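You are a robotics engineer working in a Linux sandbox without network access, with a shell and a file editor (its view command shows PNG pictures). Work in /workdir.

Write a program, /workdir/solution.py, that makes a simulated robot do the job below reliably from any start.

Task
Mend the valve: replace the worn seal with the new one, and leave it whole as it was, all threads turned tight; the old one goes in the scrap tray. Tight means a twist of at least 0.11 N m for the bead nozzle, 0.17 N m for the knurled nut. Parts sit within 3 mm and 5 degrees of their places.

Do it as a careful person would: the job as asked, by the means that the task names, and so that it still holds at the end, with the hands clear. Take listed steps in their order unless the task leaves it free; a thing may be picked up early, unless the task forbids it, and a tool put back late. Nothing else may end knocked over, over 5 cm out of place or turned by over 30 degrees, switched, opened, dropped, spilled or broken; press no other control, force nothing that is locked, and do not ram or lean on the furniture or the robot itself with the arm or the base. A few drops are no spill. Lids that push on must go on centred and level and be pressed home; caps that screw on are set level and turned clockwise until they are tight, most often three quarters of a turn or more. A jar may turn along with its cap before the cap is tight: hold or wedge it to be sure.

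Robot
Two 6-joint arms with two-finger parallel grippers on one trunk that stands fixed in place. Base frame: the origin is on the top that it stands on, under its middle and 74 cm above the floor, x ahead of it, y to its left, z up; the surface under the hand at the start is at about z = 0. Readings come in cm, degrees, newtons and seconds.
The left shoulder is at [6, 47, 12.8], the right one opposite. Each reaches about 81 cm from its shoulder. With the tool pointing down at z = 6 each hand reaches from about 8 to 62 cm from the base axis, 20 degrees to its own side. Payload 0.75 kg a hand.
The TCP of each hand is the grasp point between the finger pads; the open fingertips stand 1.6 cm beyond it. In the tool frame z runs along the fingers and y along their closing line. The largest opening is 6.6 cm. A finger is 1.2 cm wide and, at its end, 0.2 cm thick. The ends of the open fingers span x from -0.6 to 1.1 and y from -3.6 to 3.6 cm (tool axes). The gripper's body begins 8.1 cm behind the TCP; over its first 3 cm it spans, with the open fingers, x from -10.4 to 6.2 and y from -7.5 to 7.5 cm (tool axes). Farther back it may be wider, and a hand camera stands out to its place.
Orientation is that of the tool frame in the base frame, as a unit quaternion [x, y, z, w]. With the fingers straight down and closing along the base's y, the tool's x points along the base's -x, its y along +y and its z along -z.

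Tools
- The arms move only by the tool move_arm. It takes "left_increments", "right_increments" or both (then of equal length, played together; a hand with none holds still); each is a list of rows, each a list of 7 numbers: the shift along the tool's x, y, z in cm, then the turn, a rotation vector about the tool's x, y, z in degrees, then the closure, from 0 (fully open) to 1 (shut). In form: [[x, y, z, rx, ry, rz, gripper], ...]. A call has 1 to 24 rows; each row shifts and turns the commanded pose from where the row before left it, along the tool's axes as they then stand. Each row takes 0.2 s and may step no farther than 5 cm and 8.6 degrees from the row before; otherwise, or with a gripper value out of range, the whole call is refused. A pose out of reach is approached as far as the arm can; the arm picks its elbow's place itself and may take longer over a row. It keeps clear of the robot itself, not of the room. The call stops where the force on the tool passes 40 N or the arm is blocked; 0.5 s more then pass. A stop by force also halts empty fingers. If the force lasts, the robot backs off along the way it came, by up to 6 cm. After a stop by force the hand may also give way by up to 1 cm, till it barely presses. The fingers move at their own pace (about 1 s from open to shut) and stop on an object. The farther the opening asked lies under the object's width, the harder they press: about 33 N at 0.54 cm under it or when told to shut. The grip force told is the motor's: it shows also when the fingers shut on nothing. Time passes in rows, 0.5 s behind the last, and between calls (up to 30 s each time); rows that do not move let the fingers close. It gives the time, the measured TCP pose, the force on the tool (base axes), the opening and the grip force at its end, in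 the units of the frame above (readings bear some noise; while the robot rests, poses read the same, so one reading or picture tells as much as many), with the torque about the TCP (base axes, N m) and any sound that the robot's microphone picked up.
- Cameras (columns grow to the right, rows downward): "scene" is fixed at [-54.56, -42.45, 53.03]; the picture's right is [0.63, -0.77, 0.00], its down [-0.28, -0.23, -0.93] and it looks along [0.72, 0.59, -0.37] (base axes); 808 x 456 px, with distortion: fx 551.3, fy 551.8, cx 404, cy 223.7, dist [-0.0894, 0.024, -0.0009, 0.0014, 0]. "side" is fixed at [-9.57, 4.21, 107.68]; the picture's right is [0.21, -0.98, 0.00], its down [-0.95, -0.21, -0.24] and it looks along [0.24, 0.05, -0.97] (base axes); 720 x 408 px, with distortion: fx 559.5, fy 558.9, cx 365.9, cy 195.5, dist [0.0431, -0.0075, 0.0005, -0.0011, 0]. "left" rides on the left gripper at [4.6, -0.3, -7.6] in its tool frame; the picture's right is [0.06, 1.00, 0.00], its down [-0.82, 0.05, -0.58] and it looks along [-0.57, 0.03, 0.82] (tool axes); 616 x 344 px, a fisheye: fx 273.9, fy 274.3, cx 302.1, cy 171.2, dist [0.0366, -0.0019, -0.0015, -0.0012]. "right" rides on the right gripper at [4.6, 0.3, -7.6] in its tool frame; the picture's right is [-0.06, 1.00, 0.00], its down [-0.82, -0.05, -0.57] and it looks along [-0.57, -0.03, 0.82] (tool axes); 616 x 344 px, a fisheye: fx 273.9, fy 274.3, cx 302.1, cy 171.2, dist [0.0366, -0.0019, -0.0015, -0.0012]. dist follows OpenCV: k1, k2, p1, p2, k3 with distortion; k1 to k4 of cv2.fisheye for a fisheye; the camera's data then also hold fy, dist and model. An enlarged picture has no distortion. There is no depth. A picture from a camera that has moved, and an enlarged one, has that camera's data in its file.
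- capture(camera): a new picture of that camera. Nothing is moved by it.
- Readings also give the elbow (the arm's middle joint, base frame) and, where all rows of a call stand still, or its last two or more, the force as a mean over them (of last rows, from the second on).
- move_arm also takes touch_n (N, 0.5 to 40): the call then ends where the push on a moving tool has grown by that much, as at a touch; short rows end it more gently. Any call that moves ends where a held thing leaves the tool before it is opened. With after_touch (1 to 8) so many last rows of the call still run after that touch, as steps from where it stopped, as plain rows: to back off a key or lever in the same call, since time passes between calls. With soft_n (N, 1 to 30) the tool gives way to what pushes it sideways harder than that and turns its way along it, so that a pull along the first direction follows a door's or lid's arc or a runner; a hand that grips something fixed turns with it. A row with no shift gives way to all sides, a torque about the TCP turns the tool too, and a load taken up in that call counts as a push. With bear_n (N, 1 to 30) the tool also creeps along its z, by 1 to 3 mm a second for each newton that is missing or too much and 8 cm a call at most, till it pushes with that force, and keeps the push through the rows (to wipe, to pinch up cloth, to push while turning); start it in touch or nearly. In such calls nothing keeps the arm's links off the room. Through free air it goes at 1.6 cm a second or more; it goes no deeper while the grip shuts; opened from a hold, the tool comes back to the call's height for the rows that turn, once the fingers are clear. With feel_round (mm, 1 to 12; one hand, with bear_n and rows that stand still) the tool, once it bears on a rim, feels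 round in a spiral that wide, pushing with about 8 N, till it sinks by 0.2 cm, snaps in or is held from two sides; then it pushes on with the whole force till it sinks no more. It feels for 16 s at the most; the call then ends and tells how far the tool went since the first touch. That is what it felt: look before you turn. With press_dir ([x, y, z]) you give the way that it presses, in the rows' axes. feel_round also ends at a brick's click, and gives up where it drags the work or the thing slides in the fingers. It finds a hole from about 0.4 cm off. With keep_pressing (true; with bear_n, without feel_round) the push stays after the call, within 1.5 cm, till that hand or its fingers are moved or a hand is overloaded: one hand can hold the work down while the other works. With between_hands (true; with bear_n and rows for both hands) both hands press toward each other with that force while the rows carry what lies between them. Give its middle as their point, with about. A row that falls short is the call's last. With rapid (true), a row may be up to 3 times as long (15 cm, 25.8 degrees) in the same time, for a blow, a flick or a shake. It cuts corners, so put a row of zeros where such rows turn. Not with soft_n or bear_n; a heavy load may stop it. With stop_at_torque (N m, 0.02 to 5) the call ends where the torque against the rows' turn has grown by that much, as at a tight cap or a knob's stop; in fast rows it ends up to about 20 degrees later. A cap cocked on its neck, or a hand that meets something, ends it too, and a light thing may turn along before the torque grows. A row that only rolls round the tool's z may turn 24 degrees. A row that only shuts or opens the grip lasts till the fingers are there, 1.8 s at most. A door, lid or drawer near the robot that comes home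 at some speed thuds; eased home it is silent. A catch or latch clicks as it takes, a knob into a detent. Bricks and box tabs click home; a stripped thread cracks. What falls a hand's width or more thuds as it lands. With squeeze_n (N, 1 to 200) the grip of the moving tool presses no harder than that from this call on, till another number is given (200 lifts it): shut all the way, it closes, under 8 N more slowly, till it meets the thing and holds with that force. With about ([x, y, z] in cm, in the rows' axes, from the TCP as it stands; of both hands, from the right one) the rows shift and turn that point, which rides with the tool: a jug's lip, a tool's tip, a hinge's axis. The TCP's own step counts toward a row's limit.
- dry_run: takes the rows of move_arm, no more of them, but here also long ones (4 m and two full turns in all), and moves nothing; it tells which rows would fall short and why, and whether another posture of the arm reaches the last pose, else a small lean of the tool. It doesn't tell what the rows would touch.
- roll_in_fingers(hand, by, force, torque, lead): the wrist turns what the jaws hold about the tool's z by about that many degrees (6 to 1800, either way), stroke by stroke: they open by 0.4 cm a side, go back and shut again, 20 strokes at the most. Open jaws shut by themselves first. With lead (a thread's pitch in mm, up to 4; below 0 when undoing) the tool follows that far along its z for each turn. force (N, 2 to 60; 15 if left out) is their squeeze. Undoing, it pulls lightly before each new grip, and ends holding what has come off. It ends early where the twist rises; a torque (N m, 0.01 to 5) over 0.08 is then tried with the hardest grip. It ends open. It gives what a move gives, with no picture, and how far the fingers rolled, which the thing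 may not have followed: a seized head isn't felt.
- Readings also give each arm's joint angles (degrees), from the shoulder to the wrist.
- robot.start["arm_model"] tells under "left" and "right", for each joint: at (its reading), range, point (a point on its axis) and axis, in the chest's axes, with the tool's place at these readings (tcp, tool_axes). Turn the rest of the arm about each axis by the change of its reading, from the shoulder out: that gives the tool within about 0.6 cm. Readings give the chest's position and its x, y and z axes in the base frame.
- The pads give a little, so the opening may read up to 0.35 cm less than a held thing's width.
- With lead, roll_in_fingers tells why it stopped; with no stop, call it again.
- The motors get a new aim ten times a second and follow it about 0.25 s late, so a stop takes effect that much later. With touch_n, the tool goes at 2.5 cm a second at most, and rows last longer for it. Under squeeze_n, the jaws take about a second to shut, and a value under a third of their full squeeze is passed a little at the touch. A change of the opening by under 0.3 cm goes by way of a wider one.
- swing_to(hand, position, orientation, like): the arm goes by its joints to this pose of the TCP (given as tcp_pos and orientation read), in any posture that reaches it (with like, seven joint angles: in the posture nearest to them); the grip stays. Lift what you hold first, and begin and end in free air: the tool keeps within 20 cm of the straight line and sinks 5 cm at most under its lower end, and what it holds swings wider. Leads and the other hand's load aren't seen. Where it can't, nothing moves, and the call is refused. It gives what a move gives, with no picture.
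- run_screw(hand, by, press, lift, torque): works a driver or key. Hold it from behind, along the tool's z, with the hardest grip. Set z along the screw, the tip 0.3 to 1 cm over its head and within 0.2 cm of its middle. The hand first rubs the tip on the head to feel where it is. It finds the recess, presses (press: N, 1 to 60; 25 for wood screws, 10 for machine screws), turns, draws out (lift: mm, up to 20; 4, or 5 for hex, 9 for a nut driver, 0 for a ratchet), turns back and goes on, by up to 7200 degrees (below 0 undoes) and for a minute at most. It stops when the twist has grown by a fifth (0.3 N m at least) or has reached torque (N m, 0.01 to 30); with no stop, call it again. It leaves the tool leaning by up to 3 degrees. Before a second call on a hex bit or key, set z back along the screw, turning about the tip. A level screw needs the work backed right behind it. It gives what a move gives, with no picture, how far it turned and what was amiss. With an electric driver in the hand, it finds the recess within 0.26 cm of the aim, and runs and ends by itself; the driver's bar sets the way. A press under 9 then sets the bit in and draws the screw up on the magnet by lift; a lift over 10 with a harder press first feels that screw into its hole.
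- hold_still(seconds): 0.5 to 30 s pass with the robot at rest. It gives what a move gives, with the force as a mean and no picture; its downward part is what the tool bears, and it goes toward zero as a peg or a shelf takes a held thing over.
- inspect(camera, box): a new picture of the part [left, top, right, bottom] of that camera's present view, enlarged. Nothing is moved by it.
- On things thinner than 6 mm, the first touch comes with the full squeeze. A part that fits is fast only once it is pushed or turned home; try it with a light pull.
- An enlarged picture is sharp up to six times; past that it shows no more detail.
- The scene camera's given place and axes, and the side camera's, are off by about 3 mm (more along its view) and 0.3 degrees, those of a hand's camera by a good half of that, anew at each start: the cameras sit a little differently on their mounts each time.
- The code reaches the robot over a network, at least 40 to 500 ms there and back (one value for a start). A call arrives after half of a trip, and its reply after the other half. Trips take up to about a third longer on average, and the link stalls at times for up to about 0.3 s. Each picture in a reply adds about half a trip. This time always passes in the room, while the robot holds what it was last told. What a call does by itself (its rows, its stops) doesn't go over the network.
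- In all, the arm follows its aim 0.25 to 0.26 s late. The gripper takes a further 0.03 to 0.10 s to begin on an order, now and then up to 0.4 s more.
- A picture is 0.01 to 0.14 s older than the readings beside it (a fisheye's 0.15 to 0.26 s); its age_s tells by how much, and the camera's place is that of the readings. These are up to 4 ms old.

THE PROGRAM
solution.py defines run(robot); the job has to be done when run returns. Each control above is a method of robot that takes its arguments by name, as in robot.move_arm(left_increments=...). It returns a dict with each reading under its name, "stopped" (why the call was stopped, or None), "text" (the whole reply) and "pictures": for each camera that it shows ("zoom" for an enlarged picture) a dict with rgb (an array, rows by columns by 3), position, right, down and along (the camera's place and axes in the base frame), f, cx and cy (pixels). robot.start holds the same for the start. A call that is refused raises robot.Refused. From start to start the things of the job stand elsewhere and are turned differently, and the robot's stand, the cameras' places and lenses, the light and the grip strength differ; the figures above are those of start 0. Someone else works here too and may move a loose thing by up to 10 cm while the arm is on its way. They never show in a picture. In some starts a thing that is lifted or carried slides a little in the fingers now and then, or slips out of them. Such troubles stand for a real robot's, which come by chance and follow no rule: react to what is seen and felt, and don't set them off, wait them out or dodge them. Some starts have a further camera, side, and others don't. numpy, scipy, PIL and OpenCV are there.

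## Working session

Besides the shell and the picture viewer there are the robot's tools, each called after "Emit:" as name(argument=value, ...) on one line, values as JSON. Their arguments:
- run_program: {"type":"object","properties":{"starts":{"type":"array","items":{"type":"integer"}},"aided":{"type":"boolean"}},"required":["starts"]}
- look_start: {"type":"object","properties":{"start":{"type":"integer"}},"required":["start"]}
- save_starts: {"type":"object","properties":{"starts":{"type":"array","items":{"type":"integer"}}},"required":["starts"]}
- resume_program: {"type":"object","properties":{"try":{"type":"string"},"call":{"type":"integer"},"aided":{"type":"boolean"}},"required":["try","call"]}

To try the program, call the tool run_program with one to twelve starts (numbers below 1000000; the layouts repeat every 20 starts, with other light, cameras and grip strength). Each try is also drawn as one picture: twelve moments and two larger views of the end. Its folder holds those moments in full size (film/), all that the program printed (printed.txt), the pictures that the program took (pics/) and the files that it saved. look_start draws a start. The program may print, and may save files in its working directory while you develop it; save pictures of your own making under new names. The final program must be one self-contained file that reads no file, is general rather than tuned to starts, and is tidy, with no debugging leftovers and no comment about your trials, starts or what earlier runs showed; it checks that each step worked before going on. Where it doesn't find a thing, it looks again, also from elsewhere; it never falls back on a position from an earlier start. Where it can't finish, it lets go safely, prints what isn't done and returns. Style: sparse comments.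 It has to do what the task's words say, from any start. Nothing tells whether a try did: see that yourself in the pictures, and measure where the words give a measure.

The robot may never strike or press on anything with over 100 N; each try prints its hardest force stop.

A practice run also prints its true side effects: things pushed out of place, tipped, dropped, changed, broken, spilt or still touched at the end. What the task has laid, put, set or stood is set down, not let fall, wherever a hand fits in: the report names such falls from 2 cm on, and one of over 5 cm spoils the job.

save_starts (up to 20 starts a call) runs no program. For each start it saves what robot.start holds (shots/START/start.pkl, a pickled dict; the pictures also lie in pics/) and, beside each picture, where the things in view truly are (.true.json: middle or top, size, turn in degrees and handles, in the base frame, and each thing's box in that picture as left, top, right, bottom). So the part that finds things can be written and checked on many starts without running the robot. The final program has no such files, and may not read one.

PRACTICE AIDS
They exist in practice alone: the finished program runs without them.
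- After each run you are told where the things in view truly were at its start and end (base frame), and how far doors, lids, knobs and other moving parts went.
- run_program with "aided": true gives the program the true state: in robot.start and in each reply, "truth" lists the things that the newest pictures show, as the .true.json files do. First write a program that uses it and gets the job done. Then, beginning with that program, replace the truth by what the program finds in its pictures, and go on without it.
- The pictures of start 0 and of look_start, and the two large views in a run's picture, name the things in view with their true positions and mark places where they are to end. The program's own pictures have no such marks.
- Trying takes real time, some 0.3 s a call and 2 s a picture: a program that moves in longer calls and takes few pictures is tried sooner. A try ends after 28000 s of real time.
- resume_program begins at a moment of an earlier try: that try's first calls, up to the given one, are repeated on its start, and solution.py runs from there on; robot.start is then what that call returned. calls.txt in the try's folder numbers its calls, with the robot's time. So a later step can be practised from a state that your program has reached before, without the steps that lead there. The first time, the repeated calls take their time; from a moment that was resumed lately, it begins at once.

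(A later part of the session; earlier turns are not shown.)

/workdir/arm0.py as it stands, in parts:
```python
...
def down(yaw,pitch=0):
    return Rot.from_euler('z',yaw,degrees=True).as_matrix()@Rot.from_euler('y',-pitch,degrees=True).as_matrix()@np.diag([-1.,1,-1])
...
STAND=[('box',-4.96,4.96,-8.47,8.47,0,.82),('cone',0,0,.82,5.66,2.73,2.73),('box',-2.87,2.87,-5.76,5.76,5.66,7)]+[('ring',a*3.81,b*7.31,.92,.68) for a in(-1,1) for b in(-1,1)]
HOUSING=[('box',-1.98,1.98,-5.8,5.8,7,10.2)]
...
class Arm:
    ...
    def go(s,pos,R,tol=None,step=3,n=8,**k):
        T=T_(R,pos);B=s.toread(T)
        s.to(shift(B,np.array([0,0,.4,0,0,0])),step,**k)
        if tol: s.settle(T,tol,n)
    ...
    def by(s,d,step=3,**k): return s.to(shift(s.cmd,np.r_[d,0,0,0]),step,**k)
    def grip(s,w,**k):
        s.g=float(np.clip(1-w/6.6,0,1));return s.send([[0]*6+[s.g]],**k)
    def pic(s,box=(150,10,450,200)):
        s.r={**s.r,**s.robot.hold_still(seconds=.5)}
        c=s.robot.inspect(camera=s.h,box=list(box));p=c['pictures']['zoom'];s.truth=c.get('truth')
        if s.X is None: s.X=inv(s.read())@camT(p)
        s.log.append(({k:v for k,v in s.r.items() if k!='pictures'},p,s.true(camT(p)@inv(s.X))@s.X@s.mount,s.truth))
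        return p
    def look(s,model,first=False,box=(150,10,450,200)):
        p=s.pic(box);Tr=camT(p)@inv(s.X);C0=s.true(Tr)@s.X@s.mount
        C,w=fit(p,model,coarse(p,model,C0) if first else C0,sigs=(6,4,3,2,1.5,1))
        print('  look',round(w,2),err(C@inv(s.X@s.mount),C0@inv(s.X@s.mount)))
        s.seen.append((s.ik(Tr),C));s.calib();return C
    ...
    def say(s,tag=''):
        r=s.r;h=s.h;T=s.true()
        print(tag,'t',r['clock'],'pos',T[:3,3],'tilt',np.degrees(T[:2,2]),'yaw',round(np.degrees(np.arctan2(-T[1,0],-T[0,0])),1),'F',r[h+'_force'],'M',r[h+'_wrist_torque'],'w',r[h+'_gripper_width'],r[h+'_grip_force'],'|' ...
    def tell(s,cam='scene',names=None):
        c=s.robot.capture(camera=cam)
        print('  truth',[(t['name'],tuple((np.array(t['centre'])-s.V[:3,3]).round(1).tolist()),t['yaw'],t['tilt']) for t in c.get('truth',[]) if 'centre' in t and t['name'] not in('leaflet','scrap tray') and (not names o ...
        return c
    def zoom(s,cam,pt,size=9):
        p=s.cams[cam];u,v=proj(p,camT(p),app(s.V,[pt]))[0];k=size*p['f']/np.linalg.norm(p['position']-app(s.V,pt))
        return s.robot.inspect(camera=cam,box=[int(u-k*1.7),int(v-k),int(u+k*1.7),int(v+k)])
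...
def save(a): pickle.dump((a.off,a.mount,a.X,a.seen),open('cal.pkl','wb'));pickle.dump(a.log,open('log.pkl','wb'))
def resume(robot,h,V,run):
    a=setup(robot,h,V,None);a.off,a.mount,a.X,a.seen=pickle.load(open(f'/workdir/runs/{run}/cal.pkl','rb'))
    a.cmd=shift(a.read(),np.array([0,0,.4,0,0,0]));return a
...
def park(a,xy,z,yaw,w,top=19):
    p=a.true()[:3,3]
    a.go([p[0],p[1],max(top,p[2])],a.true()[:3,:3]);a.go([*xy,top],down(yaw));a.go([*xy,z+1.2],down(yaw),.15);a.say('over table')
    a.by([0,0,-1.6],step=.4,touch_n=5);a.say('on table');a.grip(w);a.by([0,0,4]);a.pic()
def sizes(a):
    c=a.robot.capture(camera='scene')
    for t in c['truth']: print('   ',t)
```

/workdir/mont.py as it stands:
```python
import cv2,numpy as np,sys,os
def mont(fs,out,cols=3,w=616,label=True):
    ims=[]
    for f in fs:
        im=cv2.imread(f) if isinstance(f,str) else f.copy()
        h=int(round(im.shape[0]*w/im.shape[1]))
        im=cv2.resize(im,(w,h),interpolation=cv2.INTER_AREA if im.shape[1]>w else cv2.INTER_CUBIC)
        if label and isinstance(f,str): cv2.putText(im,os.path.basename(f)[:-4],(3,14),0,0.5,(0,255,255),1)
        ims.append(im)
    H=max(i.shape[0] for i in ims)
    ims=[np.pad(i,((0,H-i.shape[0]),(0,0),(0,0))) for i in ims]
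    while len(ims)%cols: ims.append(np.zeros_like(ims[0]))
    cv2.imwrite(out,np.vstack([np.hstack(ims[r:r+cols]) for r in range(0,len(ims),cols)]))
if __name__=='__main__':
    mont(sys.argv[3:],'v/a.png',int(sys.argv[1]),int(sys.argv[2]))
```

Emit:
resume_program(try="runs/010_start9", call=164, aided=true)

```text
start 9: the program ran to its end; ended at 376 s after 63 calls; force stops 0; side effects: none; picture: runs/011_start9/film.png
truly, at the start (base frame, cm): seal middle [22.3, -23.8, 1.0], turned 19.0 degrees; valve housing middle [25.2, -5.0, 8.6], turned -90.0 degrees; nozzle plate middle [26.0, -5.0, 11.6], turned -90.0 degrees; bead nozzle middle [26.0, -5.0, 14.5], turned -90.0 degrees; knurled nut middle [26.0, -0.4, 13.0], turned -90.0 degrees; knurled nut middle [26.0, -9.6, 13.0], turned -90.0 degrees; scrap tray top [17.5, 28.0, 0.4], turned -90.0 degrees; leaflet middle [46.2, -10.1, 13.3], turned -97.0 degrees; scrap tray middle [17.5, 28.0, 1.3], turned -90.0 degrees
truly, at the end (base frame, cm): seal middle [22.3, -23.8, 1.0], turned 19.0 degrees; valve housing middle [25.2, -5.0, 8.6], turned -90.0 degrees; needle seat middle [26.0, -5.0, 10.2], turned -90.0 degrees; nozzle plate middle [32.9, -24.4, 1.4], turned -90.0 degrees; bead nozzle middle [32.9, -24.4, 4.3], turned -90.0 degrees; knurled nut middle [16.1, -18.1, 1.0], turned 108.0 degrees; knurled nut middle [16.1, -14.0, 1.0], turned -98.0 degrees; scrap tray top [17.5, 28.0, 0.4], turned -90.0 degrees; leaflet middle [46.8, -10.0, 13.3], turned -95.0 degrees; scrap tray middle [17.5, 28.0, 1.3], turned -90.0 degrees
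1 -0.08] yaw 90.0 F [-0.6, -1.3, 3.5] M [0.28, 0.04, 0.0] w 3.99 23.0 | 
lift t 335.6 pos [-0.2   0.23 12.32] tilt [-0.44 -0.72] yaw 90.0 F [-1.1, -1.2, -4.3] M [0.15, -0.1, -0.01] w 3.99 22.6 | 
lift t 336.8 pos [-0.2   0.23 13.05] tilt [-0.51 -0.97] yaw 90.0 F [0.2, -0.3, -5.2] M [0.1, -0.09, -0.02] w 3.99 22.8 | 
lift t 338.0 pos [-0.18  0.26 13.88] tilt [-0.75 -1.22] yaw 90.0 F [-0.9, -0.5, -5.5] M [0.13, -0.09, 0.0] w 3.99 23.1 | 
  truth [('nozzle plate', (-0.1, 0.0, 13.4), -90.0, 1), ('bead nozzle', (0.0, 0.0, 16.3), -90.0, 1)]
    {'name': 'seal', 'centre': [22.3, -23.8, 1.0], 'size': [2.6, 2.6, 2.0], 'yaw': 19.0, 'tilt': 0, 'foot_top_z': [0.0, 2.0]}
    {'name': 'valve housing', 'centre': [25.2, -5.0, 8.6], 'size': [11.6, 5.6, 3.2], 'yaw': -90.0, 'tilt': 0, 'foot_top_z': [7.0, 10.2]}
    {'name': 'needle seat', 'centre': [26.0, -5.0, 10.2], 'size': [2.0, 2.0, 2.4], 'yaw': -90.0, 'tilt': 0, 'foot_top_z': [9.0, 11.4]}
    {'name': 'nozzle plate', 'centre': [26.0, -4.9, 16.2], 'size': [11.6, 4.0, 2.7], 'yaw': -90.0, 'tilt': 1, 'foot_top_z': [14.7, 17.7]}
    {'name': 'bead nozzle', 'centre': [26.0, -4.9, 19.2], 'size': [2.1, 2.1, 5.0], 'yaw': -90.0, 'tilt': 1, 'foot_top_z': [16.6, 21.7]}
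    {'name': 'knurled nut', 'centre': [16.1, -18.1, 1.0], 'size': [2.5, 2.5, 2.0], 'yaw': 108.0, 'tilt': 0, 'foot_top_z': [0.0, 2.0]}
    {'name': 'knurled nut', 'centre': [16.1, -14.0, 1.0], 'size': [2.5, 2.5, 2.0], 'yaw': -98.0, 'tilt': 0, 'foot_top_z': [0.0, 2.0]}
    {'name': 'scrap tray', 'top': [17.5, 28.0, 0.4], 'size': [12.2, 9.2], 'yaw': -90.0}
    {'name': 'leaflet', 'centre': [46.2, -10.1, 13.3], 'size': [42.0, 19.3, 26.5], 'yaw': -97.0, 'tilt': 0, 'foot_top_z': [0.0, 26.5]}
    {'name': 'scrap tray', 'centre': [17.5, 28.0, 1.3], 'size': [13.0, 10.0, 2.5], 'yaw': -90.0, 'tilt': 0, 'foot_top_z': [0.0, 2.5]}
  settle 1 [-0.13 -0.02 -0.01  0.12  0.33 -0.09]
over table t 350.7 pos [  6.87 -19.02   3.09] tilt [-0.33  0.12] yaw 89.9 F [0.0, 0.1, 0.3] M [-0.18, 0.09, -0.04] w 3.99 22.8 | 
  stopped: stopped in row 4 (right hand): the force on the tool changed by as much as was asked; the 
on table t 352.7 pos [  6.88 -18.97   1.75] tilt [-0.23  0.35] yaw 90.0 F [0.0, 0.4, -1.4] M [0.14, -0.09, -0.01] w 3.99 22.9 | 
  truth [('nozzle plate', (6.9, -19.4, 1.4), -90.0, 0), ('bead nozzle', (6.9, -19.4, 4.3), -90.0, 0)]
  look 0.79 [-0.03  0.02 -0.    0.03 -0.1  -0.02]
  look 0.74 [ 0.07 -0.02 -0.02  0.08  0.12 -0.04]
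  look 0.64 [ 0.06 -0.08 -0.01  0.21 -0.2  -0.1 ]
```

```bash
cd /workdir; d=$(ls -d runs/* | tail -1); head -c -2000 $d/printed.txt; python3 mont.py 4 450 $(ls $d/pics/*zoom.png | tail -n 9); tail -1 $d/calls.txt
```

```text
 t 294.2 pos [ 0.07  4.58 14.57] tilt [-0.07 -0.01] yaw 42.1 F [-0.5, -0.7, 0.6] M [-0.03, -0.01, -0.02] w 3.07 0.0 | 
  truth [('knurled nut', (0.0, 4.6, 13.6), -130.0, 0), ('knurled nut', (-9.9, -9.0, 1.0), -98.0, 0)]
  settle 0 [ 0.07 -0.02 -0.03 -0.01  0.07  0.07]
 t 302.1 pos [ 0.12  4.59 14.57] tilt [0.04 0.03] yaw 41.9 F [-0.5, -2.2, -0.3] M [0.06, 0.02, 0.02] w 3.11 0.0 | 
  truth [('knurled nut', (0.0, 4.6, 13.6), 61.0, 0), ('knurled nut', (-9.9, -9.0, 1.0), -98.0, 0)]
  settle 2 [ 0.09 -0.   -0.04  0.04 -0.04 -0.14]
pull t 307.9 pos [-0.14  4.58 16.41] tilt [-0.1  -0.25] yaw 42.1 F [-2.9, -5.2, -3.0] M [0.11, -0.03, 0.0] w 2.41 13.1 | 
  truth [('knurled nut', (0.0, 4.5, 18.7), 60.0, 0), ('knurled nut', (-9.9, -9.0, 1.0), -98.0, 0)]
  settle 1 [ 0.02  0.06 -0.04  0.41 -0.33 -0.23]
over table t 315.9 pos [ -9.98 -12.94   3.06] tilt [0.33 0.41] yaw 89.8 F [0.1, 0.0, 0.4] M [0.09, -0.03, 0.01] w 2.41 13.1 | 
  stopped: stopped in row 4 (right hand): the force on the tool changed by as much as was asked; the 
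on table t 317.8 pos [-10.   -12.97   1.87] tilt [0.16 0.19] yaw 90.0 F [-0.5, 1.3, 0.0] M [0.06, -0.12, 0.0] w 2.37 16.4 | 
  look 0.78 [ 0.03 -0.02 -0.03  0.03 -0.04  0.02]
  settle 1 [ 0.04 -0.    0.14  0.07  0.28 -0.13]
plate t 334.4 pos [-0.09  0.31 12.08] tilt [-0.11 -0.08] yaw 90.0 F [-0.6, -1.3, 3.5] M [0.28, 0.04, 0.0] w 3.99 23.0 | 
lift t 335.6 pos [-0.2   0.23 12.32] tilt [-0.44 -0.72] yaw 90.0 F [-1.1, -1.2, -4.3] M [0.15, -0.1, -0.01] w 3.99 22.6 | 
lift t 336.8 pos [-0.2   0.23 13.05] tilt [-0.51 -0.97] yaw 90.0 F [0.2, -0.3, -5.2] M [0.1, -0.09, -0.02] w 3.99 22.8 | 
lift t 338.0 pos [-0.18  0.26 13.88] tilt [-0.75 -1.22] yaw 90.0 F [-0.9, -0.5, -5.5] M [0.13, -0.09, 0.0] w 3.99 23.1 | 
  truth [('nozzle plate', (-0.1, 0.0, 13.4), -90.0, 1), ('be227 375.7 s inspect
```

View /workdir/v/a.png

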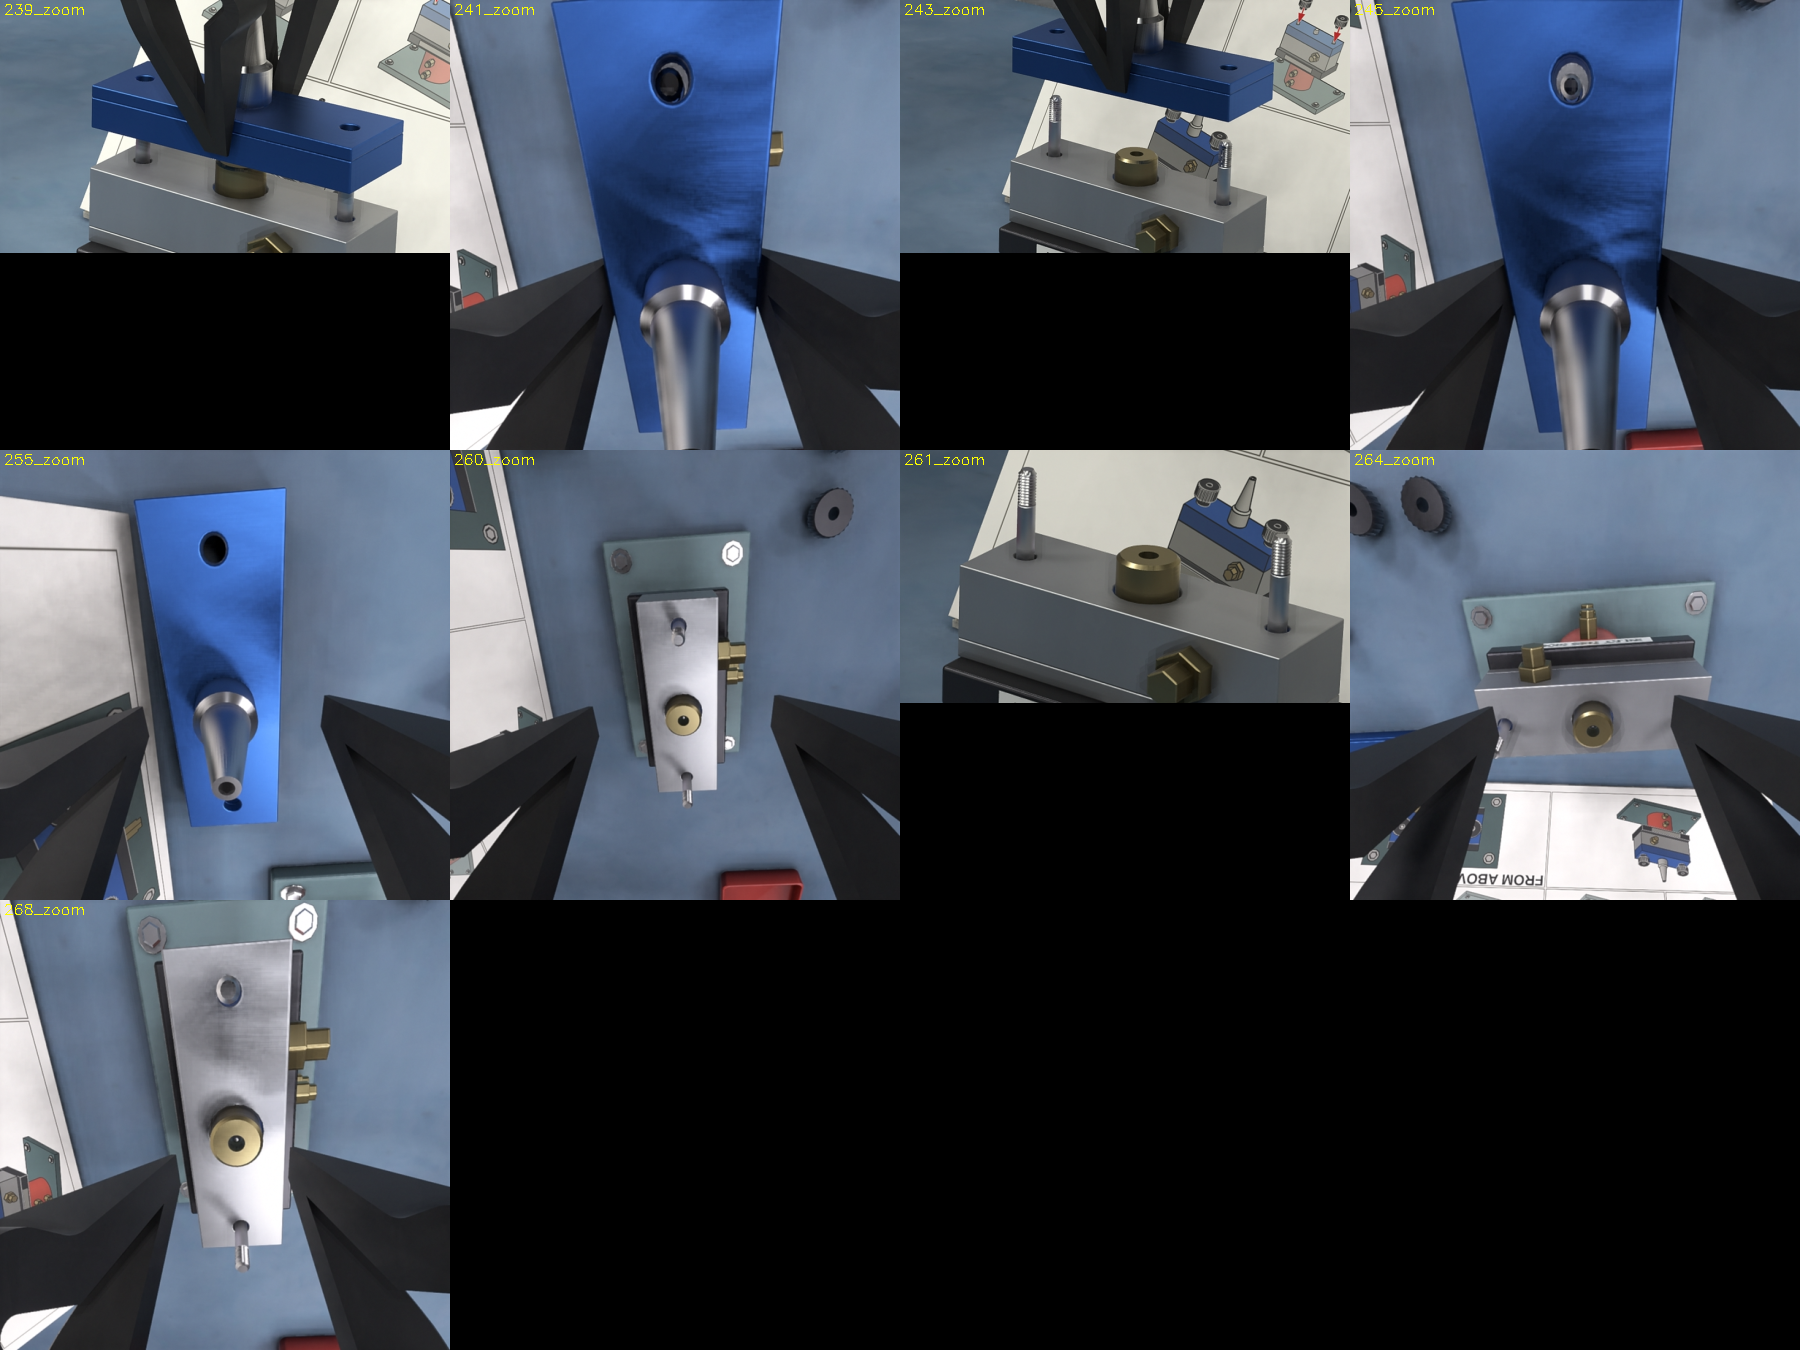

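```bash
cd /workdir; cat > exp.py <<'E'
def run(robot):
    a=resume(robot,'right',[26,-5,0],'011_start9')
    a.g=1-3.4/6.6
    a.go([0,.25,11.95],down(90),.1,step=1.5);a.pic();a.grip(0,squeeze_n=15);a.say('seat');a.pic()
    for i in range(3): a.by([0,0,1],step=.5);a.say('lift')
    a.tell(names=['seat']);a.zoom('scene',[0,0,12],4);a.pic()
    park(a,[-10,-17],2.9,90,3.4,top=18);a.tell(names=['seat'])
    a.go([-10,-17,18],down(90));a.grip(5.4);a.go([0,0,18],down(90));a.look(STAND+HOUSING)
    a.go([0,.3,9.4],down(90),.1,step=1.5);a.grip(0,squeeze_n=30);a.say('housing');a.pic()
    for i in range(7): a.by([0,0,1],step=.5);a.say('lift')
    a.tell(names=['hous','seal','seat'])
    a.zoom('scene',[0,0,11],5);a.pic()
    a.by([0,0,1.5]);a.pic();sizes(a)
    park(a,[2,-19],2.4,90,5.4,top=18);a.tell(names=['hous'])
    a.go([2,-19,18],down(90));a.go([0,-3,18],down(90));a.look(STAND);a.zoom('scene',[0,0,10],4);a.zoom('scene',[0,0,8],2.5)
    a.go([-4,0,16],down(0));a.look(STAND)
    a.grip(3.6);a.go([0,.25,13],down(90));a.look(STAND)
    save(a)
E
cat vis0.py arm0.py exp.py > solution.py
```

```text
(no output)
```

Emit:
resume_program(try="runs/011_start9", call=227, aided=true)

```text
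start 9: the program ran to its end; ended at 464 s after 74 calls; force stops 0; side effects: none; picture: runs/012_start9/film.png
truly, at the start (base frame, cm): seal middle [22.3, -23.8, 1.0], turned 19.0 degrees; valve housing middle [25.2, -5.0, 8.6], turned -90.0 degrees; nozzle plate middle [26.0, -5.0, 11.6], turned -90.0 degrees; bead nozzle middle [26.0, -5.0, 14.5], turned -90.0 degrees; knurled nut middle [26.0, -0.4, 13.0], turned -90.0 degrees; knurled nut middle [26.0, -9.6, 13.0], turned -90.0 degrees; scrap tray top [17.5, 28.0, 0.4], turned -90.0 degrees; leaflet middle [46.2, -10.1, 13.3], turned -97.0 degrees; scrap tray middle [17.5, 28.0, 1.3], turned -90.0 degrees
truly, at the end (base frame, cm): seal middle [22.3, -23.8, 1.0], turned 19.0 degrees; valve housing middle [27.1, -24.3, 1.6], turned -90.0 degrees; needle seat middle [16.1, -22.3, 1.2], turned -91.0 degrees; nozzle plate middle [33.3, -24.4, 1.4], turned -91.0 degrees; bead nozzle middle [33.3, -24.4, 4.3], turned -91.0 degrees; knurled nut middle [16.1, -18.1, 1.0], turned 108.0 degrees; knurled nut middle [16.1, -14.0, 1.0], turned -98.0 degrees; worn seal middle [26.0, -5.0, 8.0], turned -90.0 degrees; scrap tray top [17.5, 28.0, 0.4], turned -90.0 degrees; leaflet middle [46.8, -10.0, 13.3], turned -95.0 degrees; scrap tray middle [17.5, 28.0, 1.3], turned -90.0 degrees
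3.98 33.3 | 
lift t 423.5 pos [-0.15  0.25 12.3 ] tilt [-0.94 -2.1 ] yaw 89.7 F [1.3, 3.0, -6.1] M [0.13, -0.03, 0.01] w 3.98 33.0 | 
lift t 424.7 pos [-0.13  0.25 13.17] tilt [-0.93 -2.26] yaw 89.6 F [1.8, 3.2, -7.9] M [0.16, -0.05, 0.04] w 3.98 33.1 | 
lift t 425.9 pos [-0.11  0.27 14.25] tilt [-0.92 -2.42] yaw 89.4 F [1.7, 1.9, -6.0] M [0.1, -0.05, -0.01] w 3.98 33.3 | 
  truth [('seal', (-3.7, -18.8, 1.0), 19.0, 0), ('valve housing', (-0.8, 0.0, 13.7), -90.0, 2), ('needle seat', (-9.9, -17.3, 1.2), -91.0, 0), ('worn seal', (0.0, 0.0, 8.0), -90.0, 0)]
    {'name': 'seal', 'centre': [22.3, -23.8, 1.0], 'size': [2.6, 2.6, 2.0], 'yaw': 19.0, 'tilt': 0, 'foot_top_z': [0.0, 2.0]}
    {'name': 'valve housing', 'centre': [25.3, -4.9, 15.4], 'size': [11.6, 5.6, 3.2], 'yaw': -91.0, 'tilt': 2, 'foot_top_z': [13.5, 17.2]}
    {'name': 'needle seat', 'centre': [16.1, -22.3, 1.2], 'size': [2.0, 2.0, 2.4], 'yaw': -91.0, 'tilt': 0, 'foot_top_z': [0.0, 2.4]}
    {'name': 'nozzle plate', 'centre': [32.9, -24.4, 1.4], 'size': [11.6, 4.0, 2.7], 'yaw': -90.0, 'tilt': 0, 'foot_top_z': [0.0, 2.7]}
    {'name': 'bead nozzle', 'centre': [32.9, -24.4, 4.3], 'size': [2.1, 2.1, 5.0], 'yaw': -90.0, 'tilt': 0, 'foot_top_z': [1.8, 6.8]}
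    {'name': 'knurled nut', 'centre': [16.1, -18.1, 1.0], 'size': [2.5, 2.5, 2.0], 'yaw': 108.0, 'tilt': 0, 'foot_top_z': [0.0, 2.0]}
    {'name': 'knurled nut', 'centre': [16.1, -14.0, 1.0], 'size': [2.5, 2.5, 2.0], 'yaw': -98.0, 'tilt': 0, 'foot_top_z': [0.0, 2.0]}
    {'name': 'worn seal', 'centre': [26.0, -5.0, 8.0], 'size': [2.6, 2.6, 2.0], 'yaw': -90.0, 'tilt': 0, 'foot_top_z': [7.0, 9.0]}
    {'name': 'scrap tray', 'top': [17.5, 28.0, 0.4], 'size': [12.2, 9.2], 'yaw': -90.0}
    {'name': 'leaflet', 'centre': [46.8, -10.0, 13.3], 'size': [42.0, 19.3, 26.5], 'yaw': -95.0, 'tilt': 0, 'foot_top_z': [0.0, 26.5]}
    {'name': 'scrap tray', 'centre': [17.5, 28.0, 1.3], 'size': [13.0, 10.0, 2.5], 'yaw': -90.0, 'tilt': 0, 'foot_top_z': [0.0, 2.5]}
  settle 1 [-0.03  0.02  0.02  0.02  0.19 -0.22]
over table t 438.0 pos [  1.97 -18.98   3.62] tilt [-0.19  0.02] yaw 89.8 F [0.8, -0.1, -0.9] M [-0.03, 0.12, -0.02] w 3.98 33.0 | 
on table t 439.6 pos [  1.97 -18.94   2.13] tilt [-0.2   0.02] yaw 89.8 F [0.0, 0.2, -1.1] M [-0.08, 0.08, 0.0] w 3.98 32.9 | 
  truth [('valve housing', (1.1, -19.3, 1.6), -90.0, 0)]
  look 0.8 [ 0.04 -0.09 -0.01  0.38  0.16 -0.05]
  look 0.64 [ 0.08  0.02  0.02 -0.06  0.23 -0.17]
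  look 0.56 [ 0.11 -0.15  0.02  0.62 -0.01 -0.1 ]
```

```bash
cd /workdir; d=$(ls -d runs/* | tail -1); head -c -2000 $d/printed.txt; python3 mont.py 5 380 $(ls $d/pics/*zoom.png | tail -n 16); tail -1 $d/calls.txt
```

```text
  settle 1 [-0.01  0.01 -0.05  0.12 -0.2   0.47]
seat t 383.1 pos [-0.09  0.24 11.79] tilt [-0.28  0.14] yaw 90.0 F [-1.5, -2.8, 0.4] M [0.11, -0.03, 0.01] w 1.93 13.1 | 
lift t 386.1 pos [-0.11  0.22 12.07] tilt [-0.52 -0.43] yaw 89.9 F [-0.5, -1.0, -2.2] M [0.11, -0.08, 0.0] w 1.93 12.9 | 
lift t 387.3 pos [-0.09  0.2  12.77] tilt [-0.76 -0.68] yaw 89.9 F [-0.7, 0.6, -3.0] M [0.13, -0.11, 0.0] w 1.93 12.8 | 
lift t 388.5 pos [-0.04  0.14 13.54] tilt [-0.91 -1.17] yaw 89.9 F [-0.2, 1.1, -2.3] M [0.1, -0.02, 0.0] w 1.93 12.9 | 
  truth [('needle seat', (0.0, -0.1, 12.0), -91.0, 1)]
  settle 1 [ 0.13 -0.02 -0.08  0.27 -0.04  0.34]
over table t 397.5 pos [ -9.87 -17.02   4.02] tilt [0.04 0.27] yaw 90.3 F [0.6, 0.7, 1.4] M [-0.07, 0.08, 0.01] w 1.93 12.5 | 
  stopped: stopped in row 4 (right hand): the force on the tool changed by as much as was asked; the 
on table t 399.5 pos [ -9.91 -17.05   2.72] tilt [0.17 0.25] yaw 90.2 F [0.0, 1.3, 0.3] M [0.14, 0.0, 0.01] w 1.93 12.7 | 
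  truth [('needle seat', (-9.9, -17.3, 1.2), -91.0, 0)]
  look 0.78 [ 0.01 -0.03  0.01  0.06 -0.13 -0.01]
  settle 1 [ 0.08  0.01  0.08 -0.25  0.25 -0.05]
housing t 415.6 pos [-0.11  0.3   9.18] tilt [-0.33 -0.15] yaw 90.0 F [0.4, 0.9, 4.3] M [0.11, 0.23, 0.0] w 3.98 33.3 | 
lift t 418.6 pos [-0.21  0.23  9.43] tilt [-0.41 -0.71] yaw 89.9 F [-1.4, -0.6, -6.6] M [0.18, -0.02, 0.01] w 3.98 33.5 | 
lift t 419.8 pos [-0.24  0.23 10.07] tilt [-0.48 -1.11] yaw 89.9 F [-0.1, 0.9, -5.9] M [0.15, -0.08, 0.04] w 3.98 33.4 | 
lift t 421.1 pos [-0.18  0.25 10.76] tilt [-0.63 -1.6 ] yaw 89.8 F [0.1, 2.4, -6.2] M [0.1, -0.04, 0.0] w 3.98 33.4 | 
lift t 422.3 pos [-0.18  0.26 11.48] tilt [-0.7  -1.85] yaw 89.7 F [-0.4, 3.2, -6.3] M [0.11, 0.0, -0.03] w 3.98 33.3 | 
lift t 423.5 pos [-0.15  0.25 12.3 ] tilt [-0.94 -2.1 ] yaw 89.7 F [1.3, 3.0, -6.1] M [0.13, -0.03, 0.01] w 3.98 33.0 | 
lift t 424.7 pos [-0.13  0.25 13.17] tilt [-0.93 -2.26] yaw 89.6 F [1.8, 3.2, -7.9] M [0.16, -0.05, 0.04] w 3.98 33.1 | 
lift t 425.9 pos [-0.11  0.27 14.25] tilt [-0.92 -2.42] yaw 89.4 F [1.7, 1.9, -6.0] M [0.1, -0.05, -0.01] w 3.98 33.3 | 
  truth [('seal', (-3.7, -18.8, 1.0), 19.0, 0), ('valve housing', (-0.8, 0.0, 13.7), -90.0, 2), ('needle seat', (-9.9, -17.3301 463.3 s inspect
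```

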